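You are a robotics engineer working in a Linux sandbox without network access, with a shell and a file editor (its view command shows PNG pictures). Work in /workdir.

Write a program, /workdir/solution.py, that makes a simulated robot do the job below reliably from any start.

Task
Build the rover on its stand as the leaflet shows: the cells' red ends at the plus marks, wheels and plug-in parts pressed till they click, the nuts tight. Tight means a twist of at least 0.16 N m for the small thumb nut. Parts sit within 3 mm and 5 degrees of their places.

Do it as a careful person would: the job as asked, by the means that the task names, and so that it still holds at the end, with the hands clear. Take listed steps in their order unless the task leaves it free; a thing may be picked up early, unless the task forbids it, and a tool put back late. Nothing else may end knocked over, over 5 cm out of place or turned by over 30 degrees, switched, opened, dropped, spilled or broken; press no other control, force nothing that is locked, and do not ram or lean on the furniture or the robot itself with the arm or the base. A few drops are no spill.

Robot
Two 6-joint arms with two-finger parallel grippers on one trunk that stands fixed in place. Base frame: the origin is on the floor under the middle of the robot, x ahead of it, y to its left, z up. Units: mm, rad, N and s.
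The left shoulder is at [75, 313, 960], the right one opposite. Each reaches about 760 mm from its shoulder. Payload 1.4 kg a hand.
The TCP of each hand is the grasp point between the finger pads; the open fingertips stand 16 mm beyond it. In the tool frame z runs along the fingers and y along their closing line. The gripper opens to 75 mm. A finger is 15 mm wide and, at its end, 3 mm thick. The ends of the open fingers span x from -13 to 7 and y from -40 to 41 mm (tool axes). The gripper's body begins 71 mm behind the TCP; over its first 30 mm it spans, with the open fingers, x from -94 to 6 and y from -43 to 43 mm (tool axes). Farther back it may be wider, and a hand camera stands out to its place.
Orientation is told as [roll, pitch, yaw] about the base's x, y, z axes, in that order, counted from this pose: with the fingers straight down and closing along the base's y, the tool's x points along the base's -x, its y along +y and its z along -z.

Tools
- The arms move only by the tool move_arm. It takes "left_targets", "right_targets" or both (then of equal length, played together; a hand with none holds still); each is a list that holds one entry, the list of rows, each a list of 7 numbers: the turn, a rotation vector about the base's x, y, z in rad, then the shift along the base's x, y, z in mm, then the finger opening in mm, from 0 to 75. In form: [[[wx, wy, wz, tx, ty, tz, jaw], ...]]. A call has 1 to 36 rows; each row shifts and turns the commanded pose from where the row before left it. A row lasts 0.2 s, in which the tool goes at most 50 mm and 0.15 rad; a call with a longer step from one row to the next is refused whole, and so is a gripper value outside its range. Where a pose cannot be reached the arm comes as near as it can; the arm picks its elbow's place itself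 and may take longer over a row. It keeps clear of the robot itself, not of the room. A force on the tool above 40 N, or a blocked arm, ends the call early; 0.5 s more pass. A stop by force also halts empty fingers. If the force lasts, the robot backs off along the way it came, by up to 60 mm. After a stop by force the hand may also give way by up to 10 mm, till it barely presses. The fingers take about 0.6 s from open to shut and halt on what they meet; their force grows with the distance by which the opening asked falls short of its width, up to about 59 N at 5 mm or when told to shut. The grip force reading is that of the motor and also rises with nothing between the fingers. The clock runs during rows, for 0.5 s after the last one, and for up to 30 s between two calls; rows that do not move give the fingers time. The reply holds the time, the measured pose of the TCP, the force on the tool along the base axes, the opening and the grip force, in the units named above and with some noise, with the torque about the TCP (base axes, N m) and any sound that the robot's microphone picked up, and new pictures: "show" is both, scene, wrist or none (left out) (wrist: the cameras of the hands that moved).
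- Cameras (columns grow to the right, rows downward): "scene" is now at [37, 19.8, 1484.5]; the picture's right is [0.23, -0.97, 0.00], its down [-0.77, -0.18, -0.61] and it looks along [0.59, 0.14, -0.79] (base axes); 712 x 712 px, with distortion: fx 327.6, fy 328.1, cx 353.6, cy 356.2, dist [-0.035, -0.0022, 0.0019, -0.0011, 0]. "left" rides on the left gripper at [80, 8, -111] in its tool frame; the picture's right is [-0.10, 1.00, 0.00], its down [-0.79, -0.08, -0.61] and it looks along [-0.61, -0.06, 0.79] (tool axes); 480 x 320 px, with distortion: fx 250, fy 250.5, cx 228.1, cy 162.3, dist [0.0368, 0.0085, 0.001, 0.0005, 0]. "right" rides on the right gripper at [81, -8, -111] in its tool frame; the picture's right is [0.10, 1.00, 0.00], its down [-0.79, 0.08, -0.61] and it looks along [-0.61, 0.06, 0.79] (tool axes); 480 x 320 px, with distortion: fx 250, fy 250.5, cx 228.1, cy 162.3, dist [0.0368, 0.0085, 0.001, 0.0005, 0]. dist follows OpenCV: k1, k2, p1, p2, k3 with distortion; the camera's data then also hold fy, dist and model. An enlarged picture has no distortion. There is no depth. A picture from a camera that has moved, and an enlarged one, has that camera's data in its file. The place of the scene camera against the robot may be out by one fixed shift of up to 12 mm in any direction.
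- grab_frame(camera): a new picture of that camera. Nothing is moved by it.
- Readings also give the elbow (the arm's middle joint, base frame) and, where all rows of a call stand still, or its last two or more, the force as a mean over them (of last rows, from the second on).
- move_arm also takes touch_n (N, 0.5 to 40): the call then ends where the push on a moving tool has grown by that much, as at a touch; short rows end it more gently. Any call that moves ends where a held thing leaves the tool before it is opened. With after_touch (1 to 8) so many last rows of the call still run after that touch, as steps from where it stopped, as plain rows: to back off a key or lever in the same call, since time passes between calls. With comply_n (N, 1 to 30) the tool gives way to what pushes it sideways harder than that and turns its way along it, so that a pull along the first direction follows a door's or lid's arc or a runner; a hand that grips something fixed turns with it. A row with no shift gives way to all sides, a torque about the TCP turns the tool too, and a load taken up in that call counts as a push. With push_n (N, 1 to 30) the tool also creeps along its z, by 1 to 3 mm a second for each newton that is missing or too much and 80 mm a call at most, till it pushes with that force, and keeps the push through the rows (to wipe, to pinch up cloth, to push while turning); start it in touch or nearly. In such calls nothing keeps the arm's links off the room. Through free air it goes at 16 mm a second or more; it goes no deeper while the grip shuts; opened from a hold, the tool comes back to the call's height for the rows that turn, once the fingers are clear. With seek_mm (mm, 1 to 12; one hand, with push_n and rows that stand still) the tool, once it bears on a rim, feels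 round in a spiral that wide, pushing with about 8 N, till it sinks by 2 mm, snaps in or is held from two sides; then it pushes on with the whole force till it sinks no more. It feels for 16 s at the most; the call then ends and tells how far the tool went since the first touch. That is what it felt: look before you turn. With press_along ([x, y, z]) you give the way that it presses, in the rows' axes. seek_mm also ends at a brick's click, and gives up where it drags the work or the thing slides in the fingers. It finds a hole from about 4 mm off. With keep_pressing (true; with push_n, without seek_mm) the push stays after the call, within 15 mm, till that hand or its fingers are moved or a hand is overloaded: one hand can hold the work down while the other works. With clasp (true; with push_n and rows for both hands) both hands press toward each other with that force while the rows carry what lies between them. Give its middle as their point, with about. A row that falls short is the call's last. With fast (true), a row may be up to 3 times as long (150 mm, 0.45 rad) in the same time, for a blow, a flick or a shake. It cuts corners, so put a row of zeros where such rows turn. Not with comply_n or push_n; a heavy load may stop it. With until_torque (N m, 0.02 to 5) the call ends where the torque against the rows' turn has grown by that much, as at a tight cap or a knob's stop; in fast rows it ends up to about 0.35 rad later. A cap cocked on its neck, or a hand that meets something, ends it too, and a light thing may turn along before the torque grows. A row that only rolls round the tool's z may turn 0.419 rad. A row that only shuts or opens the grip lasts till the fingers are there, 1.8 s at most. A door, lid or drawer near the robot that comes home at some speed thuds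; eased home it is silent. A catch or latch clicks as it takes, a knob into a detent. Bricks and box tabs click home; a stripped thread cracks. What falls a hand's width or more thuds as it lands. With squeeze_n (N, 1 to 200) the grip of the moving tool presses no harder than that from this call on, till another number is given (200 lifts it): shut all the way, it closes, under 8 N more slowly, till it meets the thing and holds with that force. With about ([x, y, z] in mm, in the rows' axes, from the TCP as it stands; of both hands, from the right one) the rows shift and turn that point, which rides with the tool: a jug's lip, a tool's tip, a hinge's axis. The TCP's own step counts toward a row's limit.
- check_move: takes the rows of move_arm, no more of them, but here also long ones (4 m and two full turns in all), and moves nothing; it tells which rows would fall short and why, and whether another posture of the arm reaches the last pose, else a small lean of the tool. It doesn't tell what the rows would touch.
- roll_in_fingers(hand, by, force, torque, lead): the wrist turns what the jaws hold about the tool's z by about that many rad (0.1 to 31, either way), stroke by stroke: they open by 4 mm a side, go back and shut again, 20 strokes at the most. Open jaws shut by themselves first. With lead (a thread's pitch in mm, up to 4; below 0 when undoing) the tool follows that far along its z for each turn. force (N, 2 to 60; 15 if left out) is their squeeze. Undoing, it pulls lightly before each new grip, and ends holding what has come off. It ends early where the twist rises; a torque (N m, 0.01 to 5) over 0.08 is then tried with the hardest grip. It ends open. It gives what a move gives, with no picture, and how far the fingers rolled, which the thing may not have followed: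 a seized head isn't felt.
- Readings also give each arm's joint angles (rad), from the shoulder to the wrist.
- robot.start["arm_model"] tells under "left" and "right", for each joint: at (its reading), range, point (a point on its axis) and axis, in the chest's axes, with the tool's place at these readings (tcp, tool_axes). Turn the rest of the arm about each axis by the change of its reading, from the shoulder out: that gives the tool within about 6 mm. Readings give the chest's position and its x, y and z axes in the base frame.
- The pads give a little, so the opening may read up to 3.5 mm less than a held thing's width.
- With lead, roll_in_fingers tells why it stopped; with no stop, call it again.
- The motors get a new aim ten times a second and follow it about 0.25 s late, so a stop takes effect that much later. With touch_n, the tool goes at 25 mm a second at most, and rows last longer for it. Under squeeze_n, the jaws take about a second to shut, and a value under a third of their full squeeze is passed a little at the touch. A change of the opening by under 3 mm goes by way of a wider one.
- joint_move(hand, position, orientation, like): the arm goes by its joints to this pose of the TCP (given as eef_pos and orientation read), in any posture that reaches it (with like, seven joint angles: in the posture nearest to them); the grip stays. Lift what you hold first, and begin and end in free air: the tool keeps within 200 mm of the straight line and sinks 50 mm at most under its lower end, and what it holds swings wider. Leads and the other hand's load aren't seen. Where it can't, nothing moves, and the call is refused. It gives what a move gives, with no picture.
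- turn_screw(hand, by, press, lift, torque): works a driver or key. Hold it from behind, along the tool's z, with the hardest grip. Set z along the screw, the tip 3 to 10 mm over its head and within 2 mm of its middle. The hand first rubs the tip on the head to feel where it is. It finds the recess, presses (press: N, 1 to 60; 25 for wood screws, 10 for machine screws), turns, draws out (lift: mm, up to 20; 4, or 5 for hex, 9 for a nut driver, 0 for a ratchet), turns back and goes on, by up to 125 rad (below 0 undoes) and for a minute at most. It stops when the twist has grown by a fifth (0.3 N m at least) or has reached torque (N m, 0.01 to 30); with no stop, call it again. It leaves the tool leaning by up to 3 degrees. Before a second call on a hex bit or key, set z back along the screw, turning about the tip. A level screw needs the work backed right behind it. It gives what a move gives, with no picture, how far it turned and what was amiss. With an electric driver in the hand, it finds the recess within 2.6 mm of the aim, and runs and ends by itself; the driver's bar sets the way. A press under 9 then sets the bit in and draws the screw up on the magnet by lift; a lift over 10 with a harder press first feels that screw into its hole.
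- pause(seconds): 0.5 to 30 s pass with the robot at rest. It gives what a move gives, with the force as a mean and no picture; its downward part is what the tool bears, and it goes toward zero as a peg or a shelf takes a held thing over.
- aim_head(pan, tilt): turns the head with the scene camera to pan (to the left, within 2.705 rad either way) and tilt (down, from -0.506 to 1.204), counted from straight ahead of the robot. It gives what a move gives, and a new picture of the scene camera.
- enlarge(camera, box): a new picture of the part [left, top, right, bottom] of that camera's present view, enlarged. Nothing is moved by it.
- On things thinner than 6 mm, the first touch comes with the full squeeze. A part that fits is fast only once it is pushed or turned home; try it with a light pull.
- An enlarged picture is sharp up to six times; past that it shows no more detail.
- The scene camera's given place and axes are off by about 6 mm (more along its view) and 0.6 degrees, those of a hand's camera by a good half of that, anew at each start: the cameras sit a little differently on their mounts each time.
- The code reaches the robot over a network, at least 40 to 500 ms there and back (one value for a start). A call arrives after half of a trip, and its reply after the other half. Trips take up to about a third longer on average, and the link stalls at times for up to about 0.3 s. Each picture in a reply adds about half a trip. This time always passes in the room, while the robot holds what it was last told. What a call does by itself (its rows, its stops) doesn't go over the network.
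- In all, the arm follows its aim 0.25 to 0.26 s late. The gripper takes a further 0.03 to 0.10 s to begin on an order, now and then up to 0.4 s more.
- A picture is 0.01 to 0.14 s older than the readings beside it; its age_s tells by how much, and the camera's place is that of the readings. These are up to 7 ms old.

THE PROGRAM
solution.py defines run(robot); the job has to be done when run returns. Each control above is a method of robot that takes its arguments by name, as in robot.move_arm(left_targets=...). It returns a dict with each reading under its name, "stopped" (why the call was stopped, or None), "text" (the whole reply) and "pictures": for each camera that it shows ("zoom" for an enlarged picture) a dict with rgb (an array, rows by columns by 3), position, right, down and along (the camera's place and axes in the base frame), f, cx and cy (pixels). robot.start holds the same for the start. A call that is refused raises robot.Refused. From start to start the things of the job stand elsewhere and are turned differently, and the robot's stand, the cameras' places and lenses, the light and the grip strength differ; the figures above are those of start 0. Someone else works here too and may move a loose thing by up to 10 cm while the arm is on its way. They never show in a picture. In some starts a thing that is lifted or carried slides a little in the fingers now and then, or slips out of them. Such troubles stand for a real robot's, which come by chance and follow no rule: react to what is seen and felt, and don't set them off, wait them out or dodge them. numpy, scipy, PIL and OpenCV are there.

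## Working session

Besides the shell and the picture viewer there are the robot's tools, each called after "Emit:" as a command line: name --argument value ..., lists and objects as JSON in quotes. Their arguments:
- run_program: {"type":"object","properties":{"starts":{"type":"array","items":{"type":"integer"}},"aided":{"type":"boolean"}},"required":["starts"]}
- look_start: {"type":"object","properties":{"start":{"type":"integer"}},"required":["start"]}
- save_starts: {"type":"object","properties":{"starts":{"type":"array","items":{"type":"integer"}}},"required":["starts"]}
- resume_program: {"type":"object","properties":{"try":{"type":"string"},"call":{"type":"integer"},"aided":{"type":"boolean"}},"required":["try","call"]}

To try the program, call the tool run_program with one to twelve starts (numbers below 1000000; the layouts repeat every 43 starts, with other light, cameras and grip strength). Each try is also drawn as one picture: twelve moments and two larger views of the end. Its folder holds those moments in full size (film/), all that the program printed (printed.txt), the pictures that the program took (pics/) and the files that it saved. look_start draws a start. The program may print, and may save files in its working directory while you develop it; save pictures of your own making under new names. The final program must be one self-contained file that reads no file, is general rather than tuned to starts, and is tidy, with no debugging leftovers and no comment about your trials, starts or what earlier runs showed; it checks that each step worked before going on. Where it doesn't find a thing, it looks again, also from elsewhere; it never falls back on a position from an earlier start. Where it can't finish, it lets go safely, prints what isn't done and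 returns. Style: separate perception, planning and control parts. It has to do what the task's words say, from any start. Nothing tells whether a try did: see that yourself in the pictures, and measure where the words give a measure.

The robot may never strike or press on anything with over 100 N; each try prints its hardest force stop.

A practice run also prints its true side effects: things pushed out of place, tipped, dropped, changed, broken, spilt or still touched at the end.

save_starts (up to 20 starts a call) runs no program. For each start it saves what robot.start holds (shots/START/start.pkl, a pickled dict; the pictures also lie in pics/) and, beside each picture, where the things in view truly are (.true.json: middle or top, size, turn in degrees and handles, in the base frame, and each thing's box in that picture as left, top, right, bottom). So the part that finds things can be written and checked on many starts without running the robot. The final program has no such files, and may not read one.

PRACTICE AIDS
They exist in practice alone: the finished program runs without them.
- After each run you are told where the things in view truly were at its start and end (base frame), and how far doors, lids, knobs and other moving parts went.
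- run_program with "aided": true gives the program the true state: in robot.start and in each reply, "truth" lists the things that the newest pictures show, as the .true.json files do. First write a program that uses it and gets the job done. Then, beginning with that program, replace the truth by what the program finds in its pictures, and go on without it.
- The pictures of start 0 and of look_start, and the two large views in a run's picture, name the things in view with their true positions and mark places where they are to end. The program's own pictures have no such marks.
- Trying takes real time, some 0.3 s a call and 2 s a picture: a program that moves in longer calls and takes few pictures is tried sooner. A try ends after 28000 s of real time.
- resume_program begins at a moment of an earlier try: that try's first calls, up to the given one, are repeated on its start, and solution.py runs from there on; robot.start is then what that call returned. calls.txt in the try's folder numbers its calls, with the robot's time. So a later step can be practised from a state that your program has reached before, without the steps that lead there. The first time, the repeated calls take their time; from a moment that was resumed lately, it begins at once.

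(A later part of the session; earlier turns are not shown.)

Emit:
run_program --starts '[26,27,28,29,30,31,32,65,68,140]'

```text
start 26: the program ran to its end; ended at 1348 s after 794 calls; force stops 0; side effects: none; picture: runs/024_start26/film.png
truly, at the start (base frame, mm): gear motor middle [465.0, 164.0, 762.0], turned -91.0 degrees; gear motor middle [324.0, -177.0, 762.0], turned -88.0 degrees; spacer middle [280.0, 256.0, 754.0], turned 54.0 degrees; spacer middle [565.0, 272.0, 764.0], turned 111.0 degrees; spacer middle [550.0, 150.0, 764.0], turned -90.0 degrees; rover deck middle [508.0, -277.0, 769.0], turned -89.0 degrees; rover cell middle [331.0, 270.0, 759.0], turned -90.0 degrees; rover cell middle [386.0, 270.0, 759.0], turned -90.0 degrees; ball caster middle [431.0, 70.0, 752.0], turned 8.0 degrees; line sensor middle [395.0, 145.0, 760.0], turned -90.0 degrees; drive wheel middle [469.0, 280.0, 778.0], turned -180.0 degrees; drive wheel middle [342.0, -302.0, 778.0], turned -179.0 degrees; small thumb nut middle [394.0, -146.0, 756.0], turned -89.0 degrees; small thumb nut middle [394.0, -206.0, 756.0], turned -89.0 degrees; small thumb nut middle [395.0, -266.0, 756.0], turned -89.0 degrees; control module middle [451.0, -155.0, 760.0], turned -89.0 degrees
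truly, at the end (base frame, mm): gear motor middle [506.0, -69.0, 788.0], turned 90.0 degrees; spacer middle [450.0, -75.0, 789.0], turned 19.0 degrees; rover deck middle [487.0, -24.0, 810.0], turned -90.0 degrees; rover cell middle [435.0, -25.0, 784.0], turned -90.0 degrees; ball caster middle [402.0, -25.0, 773.0], turned 131.0 degrees; line sensor middle [377.0, -25.0, 776.0], turned -90.0 degrees; drive wheel middle [506.0, 52.0, 787.0], turned 2.0 degrees; drive wheel middle [506.0, -102.0, 787.0], turned 177.0 degrees; small thumb nut middle [537.0, -25.0, 814.0], turned 39.0 degrees; small thumb nut middle [451.0, 25.0, 814.0], turned 55.0 degrees; small thumb nut middle [451.0, -75.0, 814.0], turned -180.0 degrees; control module middle [487.0, -24.0, 821.0], turned -90.0 degrees; distance sensor middle [438.0, -24.0, 829.0], turned -90.0 degrees; beacon middle [528.0, -66.0, 826.0], turned -80.0 degrees; orange t-shirt middle [470.0, -497.0, 793.0]; folded orange t-shirt middle [480.0, -503.0, 771.0], turned -89.0 degrees

start 27: the program ran to its end; ended at 2937 s after 1554 calls; force stops 1, the hardest at 40 N; side effects: none; picture: runs/024_start27/film.png
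truly, at the start (base frame, mm): gear motor middle [350.0, 149.0, 762.0], turned -92.0 degrees; gear motor middle [237.0, -181.0, 762.0], turned -90.0 degrees; spacer middle [548.0, 243.0, 754.0], turned 48.0 degrees; spacer middle [508.0, 262.0, 754.0], turned -148.0 degrees; spacer middle [435.0, 133.0, 764.0], turned -92.0 degrees; rover deck middle [415.0, -290.0, 769.0], turned -92.0 degrees; rover cell middle [220.0, 258.0, 759.0], turned -92.0 degrees; rover cell middle [275.0, 257.0, 759.0], turned -92.0 degrees; ball caster middle [194.0, -78.0, 753.0], turned 140.0 degrees; line sensor middle [280.0, 132.0, 760.0], turned -92.0 degrees; drive wheel middle [358.0, 265.0, 778.0], turned 178.0 degrees; drive wheel middle [249.0, -307.0, 778.0], turned 178.0 degrees; small thumb nut middle [308.0, -153.0, 756.0], turned -92.0 degrees; small thumb nut middle [306.0, -213.0, 756.0], turned -92.0 degrees; small thumb nut middle [304.0, -273.0, 756.0], turned -92.0 degrees; control module middle [364.0, -165.0, 760.0], turned -92.0 degrees
truly, at the end (base frame, mm): gear motor middle [406.0, 20.0, 788.0], turned 90.0 degrees; gear motor middle [406.0, -69.0, 788.0], turned 90.0 degrees; spacer middle [548.0, 243.0, 754.0], turned 48.0 degrees; spacer middle [351.0, 25.0, 789.0], turned 172.0 degrees; spacer middle [437.0, -25.0, 789.0], turned -30.0 degrees; rover deck middle [415.0, -290.0, 769.0], turned -92.0 degrees; rover cell middle [335.0, -25.0, 784.0], turned -90.0 degrees; rover cell middle [370.0, -25.0, 784.0], turned -90.0 degrees; ball caster middle [302.0, -25.0, 773.0], turned 150.0 degrees; line sensor middle [277.0, -25.0, 776.0], turned -90.0 degrees; drive wheel middle [406.0, 53.0, 787.0], turned 177.0 degrees; drive wheel middle [406.0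, -102.0, 787.0], turned 1.0 degrees; small thumb nut middle [308.0, -153.0, 756.0], turned -92.0 degrees; small thumb nut middle [306.0, -213.0, 756.0], turned -92.0 degrees; small thumb nut middle [304.0, -273.0, 756.0], turned -92.0 degrees; control module middle [364.0, -165.0, 760.0], turned -92.0 degrees
failed right spacer

start 28: the program ran to its end; ended at 897 s after 505 calls; force stops 0; side effects: none; picture: runs/024_start28/film.png
truly, at the start (base frame, mm): gear motor middle [335.0, 235.0, 762.0], turned -90.0 degrees; gear motor middle [199.0, -76.0, 762.0], turned -89.0 degrees; spacer middle [520.0, 349.0, 754.0], turned 157.0 degrees; spacer middle [460.0, 351.0, 764.0], turned 104.0 degrees; spacer middle [432.0, 342.0, 764.0], turned -69.0 degrees; rover deck middle [380.0, -182.0, 769.0], turned -91.0 degrees; rover cell middle [201.0, 340.0, 759.0], turned -90.0 degrees; rover cell middle [256.0, 340.0, 759.0], turned -90.0 degrees; ball caster middle [459.0, 195.0, 763.0], turned 170.0 degrees; line sensor middle [265.0, 215.0, 760.0], turned -90.0 degrees; drive wheel middle [338.0, 350.0, 778.0], turned -180.0 degrees; drive wheel middle [214.0, -202.0, 778.0], turned 179.0 degrees; small thumb nut middle [270.0, -48.0, 756.0], turned -91.0 degrees; small thumb nut middle [269.0, -108.0, 756.0], turned -91.0 degrees; small thumb nut middle [268.0, -168.0, 756.0], turned -91.0 degrees; control module middle [327.0, -58.0, 760.0], turned -91.0 degrees
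truly, at the end (base frame, mm): gear motor middle [406.0, 120.0, 788.0], turned 90.0 degrees; gear motor middle [406.0, 31.0, 788.0], turned 90.0 degrees; spacer middle [520.0, 349.0, 754.0], turned 157.0 degrees; spacer middle [351.0, 125.0, 789.0], turned -7.0 degrees; spacer middle [437.0, 76.0, 789.0], turned -18.0 degrees; rover deck middle [380.0, -182.0, 769.0], turned -91.0 degrees; rover cell middle [335.0, 75.0, 784.0], turned -90.0 degrees; rover cell middle [370.0, 75.0, 784.0], turned -90.0 degrees; ball caster middle [302.0, 75.0, 773.0], turned -90.0 degrees; line sensor middle [277.0, 75.0, 776.0], turned -90.0 degrees; drive wheel middle [406.0, 153.0, 787.0], turned 2.0 degrees; drive wheel middle [406.0, -1.0, 787.0], turned 0.0 degrees; small thumb nut middle [270.0, -48.0, 756.0], turned -91.0 degrees; small thumb nut middle [269.0, -108.0, 756.0], turned -91.0 degrees; small thumb nut middle [268.0, -168.0, 756.0], turned -91.0 degrees; control module middle [326.0, -58.0, 760.0], turned -91.0 degrees
failed right spacer

start 29: the program ran to its end; ended at 1419 s after 803 calls; force stops 0; side effects: none; picture: runs/024_start29/film.png
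truly, at the start (base frame, mm): gear motor middle [508.0, 242.0, 762.0], turned -91.0 degrees; gear motor middle [309.0, -82.0, 762.0], turned -86.0 degrees; spacer middle [593.0, 347.0, 764.0], turned -90.0 degrees; spacer middle [463.0, 318.0, 764.0], turned 136.0 degrees; spacer middle [566.0, 349.0, 764.0], turned 133.0 degrees; rover deck middle [495.0, -180.0, 769.0], turned -88.0 degrees; rover cell middle [375.0, 347.0, 759.0], turned -90.0 degrees; rover cell middle [430.0, 347.0, 759.0], turned -90.0 degrees; ball caster middle [342.0, 213.0, 763.0], turned 111.0 degrees; line sensor middle [438.0, 222.0, 760.0], turned -90.0 degrees; drive wheel middle [512.0, 357.0, 778.0], turned 180.0 degrees; drive wheel middle [329.0, -207.0, 778.0], turned -178.0 degrees; small thumb nut middle [378.0, -50.0, 756.0], turned -88.0 degrees; small thumb nut middle [380.0, -110.0, 756.0], turned -88.0 degrees; small thumb nut middle [382.0, -170.0, 756.0], turned -88.0 degrees; control module middle [436.0, -59.0, 760.0], turned -88.0 degrees
truly, at the end (base frame, mm): gear motor middle [506.0, 31.0, 788.0], turned 90.0 degrees; spacer middle [451.0, 25.0, 789.0], turned 156.0 degrees; rover deck middle [487.0, 75.0, 810.0], turned -90.0 degrees; rover cell middle [435.0, 75.0, 784.0], turned -90.0 degrees; ball caster middle [402.0, 75.0, 773.0], turned 80.0 degrees; line sensor middle [377.0, 75.0, 776.0], turned -90.0 degrees; drive wheel middle [506.0, 152.0, 787.0], turned 177.0 degrees; drive wheel middle [506.0, -2.0, 787.0], turned 1.0 degrees; small thumb nut middle [537.0, 75.0, 814.0], turned -103.0 degrees; small thumb nut middle [451.0, 125.0, 814.0], turned -113.0 degrees; small thumb nut middle [451.0, 25.0, 814.0], turned 77.0 degrees; control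 module middle [487.0, 75.0, 821.0], turned -90.0 degrees; distance sensor middle [438.0, 75.0, 829.0], turned -90.0 degrees; beacon middle [529.0, 34.0, 826.0], turned -80.0 degrees; orange t-shirt middle [470.0, -397.0, 793.0]; folded orange t-shirt middle [480.0, -403.0, 771.0], turned -89.0 degrees

start 30: the program ran to its end; ended at 1442 s after 886 calls; force stops 0; side effects: none; picture: runs/024_start30/film.png
truly, at the start (base frame, mm): gear motor middle [515.0, 164.0, 762.0], turned -91.0 degrees; gear motor middle [371.0, -189.0, 762.0], turned -89.0 degrees; spacer middle [330.0, 263.0, 746.0], turned 88.0 degrees; spacer middle [509.0, 249.0, 764.0], turned -147.0 degrees; spacer middle [663.0, 260.0, 754.0], turned 2.0 degrees; rover deck middle [552.0, -294.0, 769.0], turned -90.0 degrees; rover cell middle [381.0, 270.0, 759.0], turned -90.0 degrees; rover cell middle [436.0, 270.0, 759.0], turned -90.0 degrees; ball caster middle [670.0, 154.0, 753.0], turned 8.0 degrees; line sensor middle [445.0, 145.0, 760.0], turned -90.0 degrees; drive wheel middle [519.0, 280.0, 778.0], turned -180.0 degrees; drive wheel middle [386.0, -315.0, 778.0], turned 180.0 degrees; small thumb nut middle [441.0, -160.0, 756.0], turned -90.0 degrees; small thumb nut middle [440.0, -220.0, 756.0], turned -90.0 degrees; small thumb nut middle [440.0, -280.0, 756.0], turned -90.0 degrees; control module middle [498.0, -171.0, 760.0], turned -90.0 degrees
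truly, at the end (base frame, mm): gear motor middle [556.0, -69.0, 788.0], turned 90.0 degrees; spacer middle [501.0, -74.0, 789.0], turned -45.0 degrees; rover deck middle [537.0, -25.0, 810.0], turned -89.0 degrees; rover cell middle [485.0, -25.0, 784.0], turned -90.0 degrees; ball caster middle [452.0, -25.0, 773.0], turned 9.0 degrees; line sensor middle [427.0, -25.0, 776.0], turned -90.0 degrees; drive wheel middle [556.0, 53.0, 787.0], turned 14.0 degrees; drive wheel middle [556.0, -102.0, 787.0], turned 164.0 degrees; small thumb nut middle [587.0, -25.0, 814.0], turned -70.0 degrees; small thumb nut middle [501.0, 25.0, 814.0], turned 30.0 degrees; small thumb nut middle [501.0, -75.0, 814.0], turned -119.0 degrees; control module middle [537.0, -25.0, 821.0], turned -90.0 degrees; distance sensor middle [488.0, -25.0, 829.0], turned -90.0 degrees; beacon middle [580.0, -65.0, 826.0], turned -99.0 degrees; orange t-shirt middle [521.0, -496.0, 792.0]; folded orange t-shirt middle [530.0, -503.0, 771.0], turned -89.0 degrees

start 31: the program ran to its end; ended at 1619 s after 838 calls; force stops 0; side effects: none; picture: runs/024_start31/film.png
truly, at the start (base frame, mm): gear motor middle [413.0, 199.0, 762.0], turned -87.0 degrees; gear motor middle [280.0, -144.0, 762.0], turned -88.0 degrees; spacer middle [370.0, 274.0, 764.0], turned 73.0 degrees; spacer middle [217.0, 277.0, 746.0], turned -94.0 degrees; rover deck middle [462.0, -248.0, 769.0], turned -90.0 degrees; rover cell middle [274.0, 297.0, 759.0], turned -87.0 degrees; rover cell middle [329.0, 300.0, 759.0], turned -87.0 degrees; ball caster middle [491.0, 132.0, 763.0], turned 11.0 degrees; line sensor middle [344.0, 176.0, 760.0], turned -87.0 degrees; drive wheel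 middle [410.0, 315.0, 778.0], turned -177.0 degrees; drive wheel middle [296.0, -270.0, 778.0], turned -180.0 degrees; small thumb nut middle [350.0, -115.0, 756.0], turned -90.0 degrees; small thumb nut middle [350.0, -175.0, 756.0], turned -90.0 degrees; small thumb nut middle [350.0, -235.0, 756.0], turned -90.0 degrees; control module middle [407.0, -125.0, 760.0], turned -90.0 degrees; distance sensor middle [259.0, -344.0, 757.0], turned -47.0 degrees
truly, at the end (base frame, mm): gear motor middle [456.0, -19.0, 788.0], turned 90.0 degrees; spacer middle [401.0, -25.0, 789.0], turned -59.0 degrees; rover deck middle [437.0, 26.0, 810.0], turned -90.0 degrees; rover cell middle [385.0, 25.0, 784.0], turned -90.0 degrees; ball caster middle [352.0, 25.0, 773.0], turned 122.0 degrees; line sensor middle [327.0, 25.0, 776.0], turned -90.0 degrees; drive wheel middle [456.0, 103.0, 787.0], turned -180.0 degrees; drive wheel middle [456.0, -52.0, 787.0], turned 178.0 degrees; small thumb nut middle [487.0, 25.0, 814.0], turned 63.0 degrees; small thumb nut middle [401.0, 75.0, 814.0], turned 54.0 degrees; small thumb nut middle [401.0, -25.0, 814.0], turned 66.0 degrees; control module middle [437.0, 25.0, 821.0], turned -90.0 degrees; distance sensor middle [388.0, 26.0, 829.0], turned -90.0 degrees; beacon middle [479.0, -16.0, 826.0], turned 151.0 degrees; orange t-shirt middle [420.0, -447.0, 793.0]; folded orange t-shirt middle [430.0, -453.0, 771.0], turned -89.0 degrees

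start 32: the program ran to its end; ended at 1505 s after 877 calls; force stops 0; side effects: none; picture: runs/024_start32/film.png
truly, at the start (base frame, mm): gear motor middle [497.0, 91.0, 762.0], turned -93.0 degrees; gear motor middle [385.0, -224.0, 762.0], turned -91.0 degrees; spacer middle [692.0, 215.0, 754.0], turned -3.0 degrees; spacer middle [556.0, 168.0, 764.0], turned -14.0 degrees; spacer middle [586.0, 193.0, 764.0], turned 61.0 degrees; rover deck middle [564.0, -334.0, 769.0], turned -92.0 degrees; rover cell middle [368.0, 201.0, 759.0], turned -92.0 degrees; rover cell middle [423.0, 199.0, 759.0], turned -92.0 degrees; ball caster middle [317.0, -86.0, 753.0], turned 154.0 degrees; line sensor middle [427.0, 74.0, 760.0], turned -92.0 degrees; drive wheel middle [505.0, 206.0, 778.0], turned 178.0 degrees; drive wheel middle [397.0, -350.0, 778.0], turned 178.0 degrees; small thumb nut middle [456.0, -197.0, 756.0], turned -92.0 degrees; small thumb nut middle [454.0, -257.0, 756.0], turned -92.0 degrees; small thumb nut middle [452.0, -317.0, 756.0], turned -92.0 degrees; control module middle [513.0, -209.0, 760.0], turned -92.0 degrees
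truly, at the end (base frame, mm): gear motor middle [556.0, -120.0, 788.0], turned 90.0 degrees; spacer middle [500.0, -125.0, 789.0], turned -24.0 degrees; spacer middle [501.0, -25.0, 789.0], turned 36.0 degrees; rover deck middle [538.0, -76.0, 810.0], turned -90.0 degrees; rover cell middle [520.0, -75.0, 784.0], turned -90.0 degrees; rover cell middle [485.0, -75.0, 784.0], turned -90.0 degrees; ball caster middle [452.0, -75.0, 773.0], turned 175.0 degrees; line sensor middle [427.0, -75.0, 776.0], turned -90.0 degrees; drive wheel middle [556.0, 2.0, 787.0], turned 174.0 degrees; drive wheel middle [556.0, -153.0, 787.0], turned 178.0 degrees; small thumb nut middle [587.0, -75.0, 814.0], turned 9.0 degrees; small thumb nut middle [501.0, -25.0, 814.0], turned -67.0 degrees; small thumb nut middle [501.0, -125.0, 814.0], turned 8.0 degrees; control module middle [538.0, -76.0, 821.0], turned -90.0 degrees; distance sensor middle [489.0, -75.0, 829.0], turned -90.0 degrees; beacon middle [579.0, -117.0, 826.0], turned 159.0 degrees

start 65: the program ran to its end; ended at 1411 s after 890 calls; force stops 0; side effects: none; picture: runs/024_start65/film.png
truly, at the start (base frame, mm): gear motor middle [492.0, 52.0, 762.0], turned -91.0 degrees; gear motor middle [382.0, -275.0, 762.0], turned -88.0 degrees; spacer middle [577.0, 157.0, 764.0], turned -90.0 degrees; spacer middle [513.0, 128.0, 764.0], turned 20.0 degrees; spacer middle [577.0, 37.0, 764.0], turned -90.0 degrees; rover deck middle [565.0, -377.0, 769.0], turned -89.0 degrees; rover cell middle [359.0, 158.0, 759.0], turned -90.0 degrees; rover cell middle [414.0, 158.0, 759.0], turned -90.0 degrees; ball caster middle [357.0, -47.0, 752.0], turned -175.0 degrees; line sensor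 middle [422.0, 33.0, 760.0], turned -90.0 degrees; drive wheel middle [496.0, 167.0, 778.0], turned 180.0 degrees; drive wheel middle [400.0, -401.0, 778.0], turned -179.0 degrees; small thumb nut middle [452.0, -245.0, 756.0], turned -89.0 degrees; small thumb nut middle [453.0, -305.0, 756.0], turned -89.0 degrees; small thumb nut middle [453.0, -365.0, 756.0], turned -89.0 degrees; control module middle [509.0, -255.0, 760.0], turned -89.0 degrees
truly, at the end (base frame, mm): gear motor middle [556.0, -169.0, 788.0], turned -90.0 degrees; gear motor middle [556.0, -80.0, 788.0], turned -90.0 degrees; spacer middle [501.0, -75.0, 789.0], turned 13.0 degrees; spacer middle [501.0, -174.0, 789.0], turned -152.0 degrees; spacer middle [587.0, -124.0, 789.0], turned -131.0 degrees; rover deck middle [536.0, -125.0, 810.0], turned -90.0 degrees; rover cell middle [485.0, -125.0, 784.0], turned -89.0 degrees; rover cell middle [520.0, -125.0, 784.0], turned -90.0 degrees; ball caster middle [452.0, -124.0, 773.0], turned -92.0 degrees; line sensor middle [427.0, -124.0, 776.0], turned -90.0 degrees; drive wheel middle [556.0, -48.0, 787.0], turned 180.0 degrees; drive wheel middle [556.0, -202.0, 787.0], turned 1.0 degrees; small thumb nut middle [587.0, -125.0, 814.0], turned 28.0 degrees; small thumb nut middle [501.0, -75.0, 814.0], turned 59.0 degrees; small thumb nut middle [501.0, -175.0, 814.0], turned -108.0 degrees; control module middle [537.0, -125.0, 821.0], turned -90.0 degrees

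start 68: the program ran to its end; ended at 1022 s after 745 calls; force stops 1, the hardest at 40 N; side effects: none; picture: runs/024_start68/film.png
truly, at the start (base frame, mm): gear motor middle [515.0, 164.0, 762.0], turned -91.0 degrees; gear motor middle [387.0, -173.0, 762.0], turned -92.0 degrees; spacer middle [580.0, 242.0, 764.0], turned 92.0 degrees; spacer middle [686.0, 253.0, 754.0], turned 107.0 degrees; spacer middle [654.0, 240.0, 752.0], turned -53.0 degrees; rover deck middle [563.0, -287.0, 769.0], turned -93.0 degrees; rover cell middle [381.0, 270.0, 759.0], turned -90.0 degrees; rover cell middle [436.0, 270.0, 759.0], turned -90.0 degrees; ball caster middle [368.0, 72.0, 753.0], turned 157.0 degrees; line sensor middle [445.0, 145.0, 760.0], turned -90.0 degrees; drive wheel middle [519.0, 280.0, 778.0], turned -180.0 degrees; drive wheel middle [396.0, -299.0, 778.0], turned 177.0 degrees; small thumb nut middle [459.0, -147.0, 756.0], turned -93.0 degrees; small thumb nut middle [455.0, -207.0, 756.0], turned -93.0 degrees; small thumb nut middle [452.0, -267.0, 756.0], turned -93.0 degrees; control module middle [515.0, -161.0, 760.0], turned -93.0 degrees
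truly, at the end (base frame, mm): gear motor middle [555.0, 22.0, 787.0], turned 81.0 degrees; gear motor middle [555.0, -67.0, 787.0], turned 98.0 degrees; spacer middle [500.0, 28.0, 789.0], turned -15.0 degrees; spacer middle [586.0, -22.0, 789.0], turned 76.0 degrees; spacer middle [500.0, -19.0, 781.0], turned -180.0 degrees; rover deck middle [563.0, -287.0, 769.0], turned -93.0 degrees; rover cell middle [484.0, -22.0, 784.0], turned -90.0 degrees; rover cell middle [519.0, -22.0, 784.0], turned -91.0 degrees; ball caster middle [451.0, -22.0, 773.0], turned -8.0 degrees; line sensor middle [426.0, -22.0, 776.0], turned -90.0 degrees; drive wheel middle [556.0, 55.0, 787.0], turned 179.0 degrees; drive wheel middle [555.0, -100.0, 787.0], turned 180.0 degrees; small thumb nut middle [459.0, -147.0, 756.0], turned -93.0 degrees; small thumb nut middle [455.0, -207.0, 756.0], turned -93.0 degrees; small thumb nut middle [452.0, -267.0, 756.0], turned -93.0 degrees; control module middle [515.0, -161.0, 760.0], turned -93.0 degrees
failed right spacer

start 140: the program ran to its end; ended at 1306 s after 794 calls; force stops 0; side effects: none; picture: runs/024_start140/film.png
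truly, at the start (base frame, mm): gear motor middle [396.0, 254.0, 762.0], turned -92.0 degrees; gear motor middle [282.0, -81.0, 762.0], turned -87.0 degrees; spacer middle [543.0, 353.0, 746.0], turned -93.0 degrees; spacer middle [482.0, 298.0, 764.0], turned -91.0 degrees; spacer middle [407.0, 332.0, 764.0], turned -168.0 degrees; rover deck middle [466.0, -181.0, 769.0], turned -89.0 degrees; rover cell middle [264.0, 362.0, 759.0], turned -91.0 degrees; rover cell middle [319.0, 361.0, 759.0], turned -91.0 degrees; ball caster middle [279.0, 67.0, 753.0], turned 120.0 degrees; line sensor middle [325.0, 236.0, 760.0], turned -91.0 degrees; drive wheel middle [402.0, 369.0, 778.0], turned 179.0 degrees; drive wheel middle [300.0, -206.0, 778.0], turned -179.0 degrees; small thumb nut middle [351.0, -50.0, 756.0], turned -89.0 degrees; small thumb nut middle [352.0, -110.0, 756.0], turned -89.0 degrees; small thumb nut middle [353.0, -170.0, 756.0], turned -89.0 degrees; control module middle [408.0, -59.0, 760.0], turned -89.0 degrees
truly, at the end (base frame, mm): rover deck middle [436.0, 75.0, 810.0], turned -90.0 degrees; rover cell middle [385.0, 75.0, 784.0], turned -90.0 degrees; ball caster middle [352.0, 75.0, 773.0], turned -101.0 degrees; line sensor middle [327.0, 75.0, 776.0], turned -90.0 degrees; drive wheel middle [455.0, 152.0, 787.0], turned 173.0 degrees; drive wheel middle [455.0, -2.0, 787.0], turned 179.0 degrees; small thumb nut middle [487.0, 75.0, 814.0], turned 68.0 degrees; small thumb nut middle [401.0, 125.0, 814.0], turned 74.0 degrees; small thumb nut middle [401.0, 25.0, 814.0], turned -162.0 degrees; control module middle [436.0, 75.0, 822.0], turned -89.0 degrees; distance sensor middle [387.0, 75.0, 829.0], turned -90.0 degrees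; beacon middle [479.0, 34.0, 826.0], turned -80.0 degrees; orange t-shirt middle [420.0, -397.0, 793.0]; folded orange t-shirt middle [430.0, -403.0, 771.0], turned -89.0 degrees; parts board middle [377.0, 300.0, 753.0], turned -91.0 degrees; folded orange t-shirt middle [438.0, -398.0, 750.0], turned -91.0 degrees
```

```bash
cd /workdir; cat dev/s.sh; for s in 27 28 68 65; do echo "== $s"; grep -a '!!\|carry \|has not\|failed' runs/024_start$s/log.txt | cut -c1-170 | awk '/spacer/||/!!/' | head -70; done
```

```text
#!/bin/bash
# s.sh run start : troubles and steps
grep -E "===|!!|FAST|levelled|Error|stopped in|pop|thud|crack" /workdir/runs/$(printf %03d $1)_start$2/log.txt | grep -v "torque grew" | sed 's/ cpu.*//' | cut -c1-${3:-130}
== 27
166 !! caster: the left arm was stopped: the pose is out of reach
177 !! caster: the caster has been moved
205 !! caster: the caster has not stayed where it was put
425 carry rear spacer left cost 0.0 w13 +12 +14 (7, 0, 59, 0.32) (7, 0, 59, 0.32) from [433. 139. 768.]
492 carry left spacer left cost 0.0 w13 +12 +14 (0, 0, 52, 0.32) (0, 0, 52, 0.32) from [505. 269. 758.]
579 !! right spacer: the spacer is nowhere to be seen
634 !! right spacer: the spacer is nowhere to be seen
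691 !! right spacer: the spacer is nowhere to be seen
751 !! right spacer: the spacer is nowhere to be seen
806 !! right spacer: the spacer is nowhere to be seen
868 carry right spacer left cost 0.1 w13 +12 +8 (7, 0, 45, 0.32) (7, 0, 44, 0.32) from [377. 276. 768.]
873 !! right spacer: the spacer is not where it was
931 carry right spacer left cost 0.1 w13 +12 +8 (7, 0, 45, 0.27) (7, 0, 44, 0.32) from [377. 279. 768.]
937 !! right spacer: the spacer is not where it was
978 !! right spacer: the spacer is nowhere to be seen
1035 !! right spacer: the spacer is nowhere to be seen
1057 carry right spacer right cost 0.1 w13 +12 +8 (7, 0, 44, 0.32) (7, 0, 44, 0.31) from [320.  74. 758.]
1062 !! right spacer: the spacer is not where it was
1127 !! right spacer: the spacer is nowhere to be seen
1190 !! right spacer: the spacer is nowhere to be seen
1249 !! right spacer: the spacer is nowhere to be seen
1307 !! right spacer: the spacer is nowhere to be seen
1369 !! right spacer: the spacer is nowhere to be seen
1428 !! right spacer: the spacer is nowhere to be seen
1489 !! right spacer: the spacer is nowhere to be seen
1553 !! right spacer: the spacer is nowhere to be seen
== 28
195 !! right motor: the robot's body is in the way
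197 !! right motor: the robot's body is in the way
198 !! right motor: the robot's body is in the way
200 !! right motor: the robot's body is in the way
357 carry rear spacer left cost 0.1 w13 +12 +14 (0, 0, 52, 0.32) (0, 0, 52, 0.24) from [439. 340. 771.]
388 carry left spacer left cost 0.0 w13 +12 +14 (7, 0, 59, 0.32) (7, 0, 59, 0.32) from [467. 349. 771.]
405 !! left spacer: no free way is found for the arm
422 carry left spacer left cost 0.1 w13 +12 +8 (0, 0, 51, 0.32) (0, 0, 52, 0.23) from [465. 348. 771.]
453 !! right spacer: no hand can get at the spacer
456 !! right spacer: no hand can get at the spacer
459 !! right spacer: no hand can get at the spacer
462 !! right spacer: no hand can get at the spacer
465 !! right spacer: no hand can get at the spacer
468 !! right spacer: no hand can get at the spacer
471 !! right spacer: no hand can get at the spacer
474 !! right spacer: no hand can get at the spacer
477 !! right spacer: no hand can get at the spacer
480 !! right spacer: no hand can get at the spacer
483 !! right spacer: no hand can get at the spacer
486 !! right spacer: no hand can get at the spacer
489 !! right spacer: no hand can get at the spacer
492 !! right spacer: no hand can get at the spacer
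495 !! right spacer: no hand can get at the spacer
498 !! right spacer: no hand can get at the spacer
501 !! right spacer: no hand can get at the spacer
504 !! right spacer: no hand can get at the spacer
== 68
315 carry rear spacer left cost 7.6 w13 +12 +14 (38, 0, 14, 0.16) (37, 0, 14, 0.19) from [676. 257. 773.]
348 carry left spacer left cost 0.4 w13 +12 +14 (14, 0, 66, 0.19) (14, 0, 67, 0.25) from [570. 245. 783.]
379 carry right spacer left cost 1.8 w13 +12 +8 (34, -15, 70, 0.19) (37, 0, 86, 0.14) from [628. 239. 774.]
384 carry right spacer left cost 4.0 w13 +12 +14 (37, 0, 86, 0.06) (37, 0, 86, 0.14) from [639. 243. 773.]
415 !! The spacer has not gone in.
433 !! The spacer has not gone in.
447 !! The spacer has not gone in.
461 !! The spacer has not gone in.
473 carry right spacer left cost 2.8 w13 +12 +6 (37, 0, 86, 0.19) (37, 0, 86, 0.13) from [409. 207. 783.]
548 !! The spacer has not gone in.
606 !! The spacer has not gone in.
659 !! The spacer has not gone in.
694 !! right spacer: the spacer has not stayed where it was put
695 carry right spacer right cost 0.1 w13 +12 +8 (0, 0, 52, 0.18) (0, 0, 52, 0.32) from [494. -73. 809.]
696 !! right spacer: the left arm was stopped: stopped in row 4 (left hand): the force on the tool passed its limit at 40 N (the readings are from after the stop); the co
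697 carry right spacer right cost 0.0 w13 +12 +14 (7, 0, 59, 0.29) (7, 0, 59, 0.29) from [494. -73. 809.]
708 !! right spacer: no hand can get at the spacer
711 !! right spacer: no hand can get at the spacer
714 !! right spacer: no hand can get at the spacer
717 !! right spacer: no hand can get at the spacer
720 !! right spacer: no hand can get at the spacer
723 !! right spacer: no hand can get at the spacer
726 !! right spacer: no hand can get at the spacer
729 !! right spacer: no hand can get at the spacer
732 !! right spacer: no hand can get at the spacer
735 !! right spacer: no hand can get at the spacer
738 !! right spacer: no hand can get at the spacer
741 !! right spacer: no hand can get at the spacer
744 !! right spacer: no hand can get at the spacer
== 65
213 !! right motor: the fingers do not get round the motor
343 carry rear spacer right cost 6.5 w13 +12 +14 (37, 0, 14, 0.19) (37, 0, 15, 0.29) from [581.  42. 765.]
378 carry left spacer left cost 1.8 w13 +12 +14 (30, 0, 81, 0.22) (29, 0, 81, 0.12) from [582. 162. 765.]
413 carry right spacer left cost 4.1 w13 +12 +12 (0, 0, 52, 0.27) (0, 0, 52, 0.32) from [518. 133. 765.] -> [392.  80. 765.]
437 carry right spacer right cost 0.1 w13 +12 +8 (0, 0, 52, 0.22) (0, 0, 52, 0.32) from [392.  80. 765.]
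```

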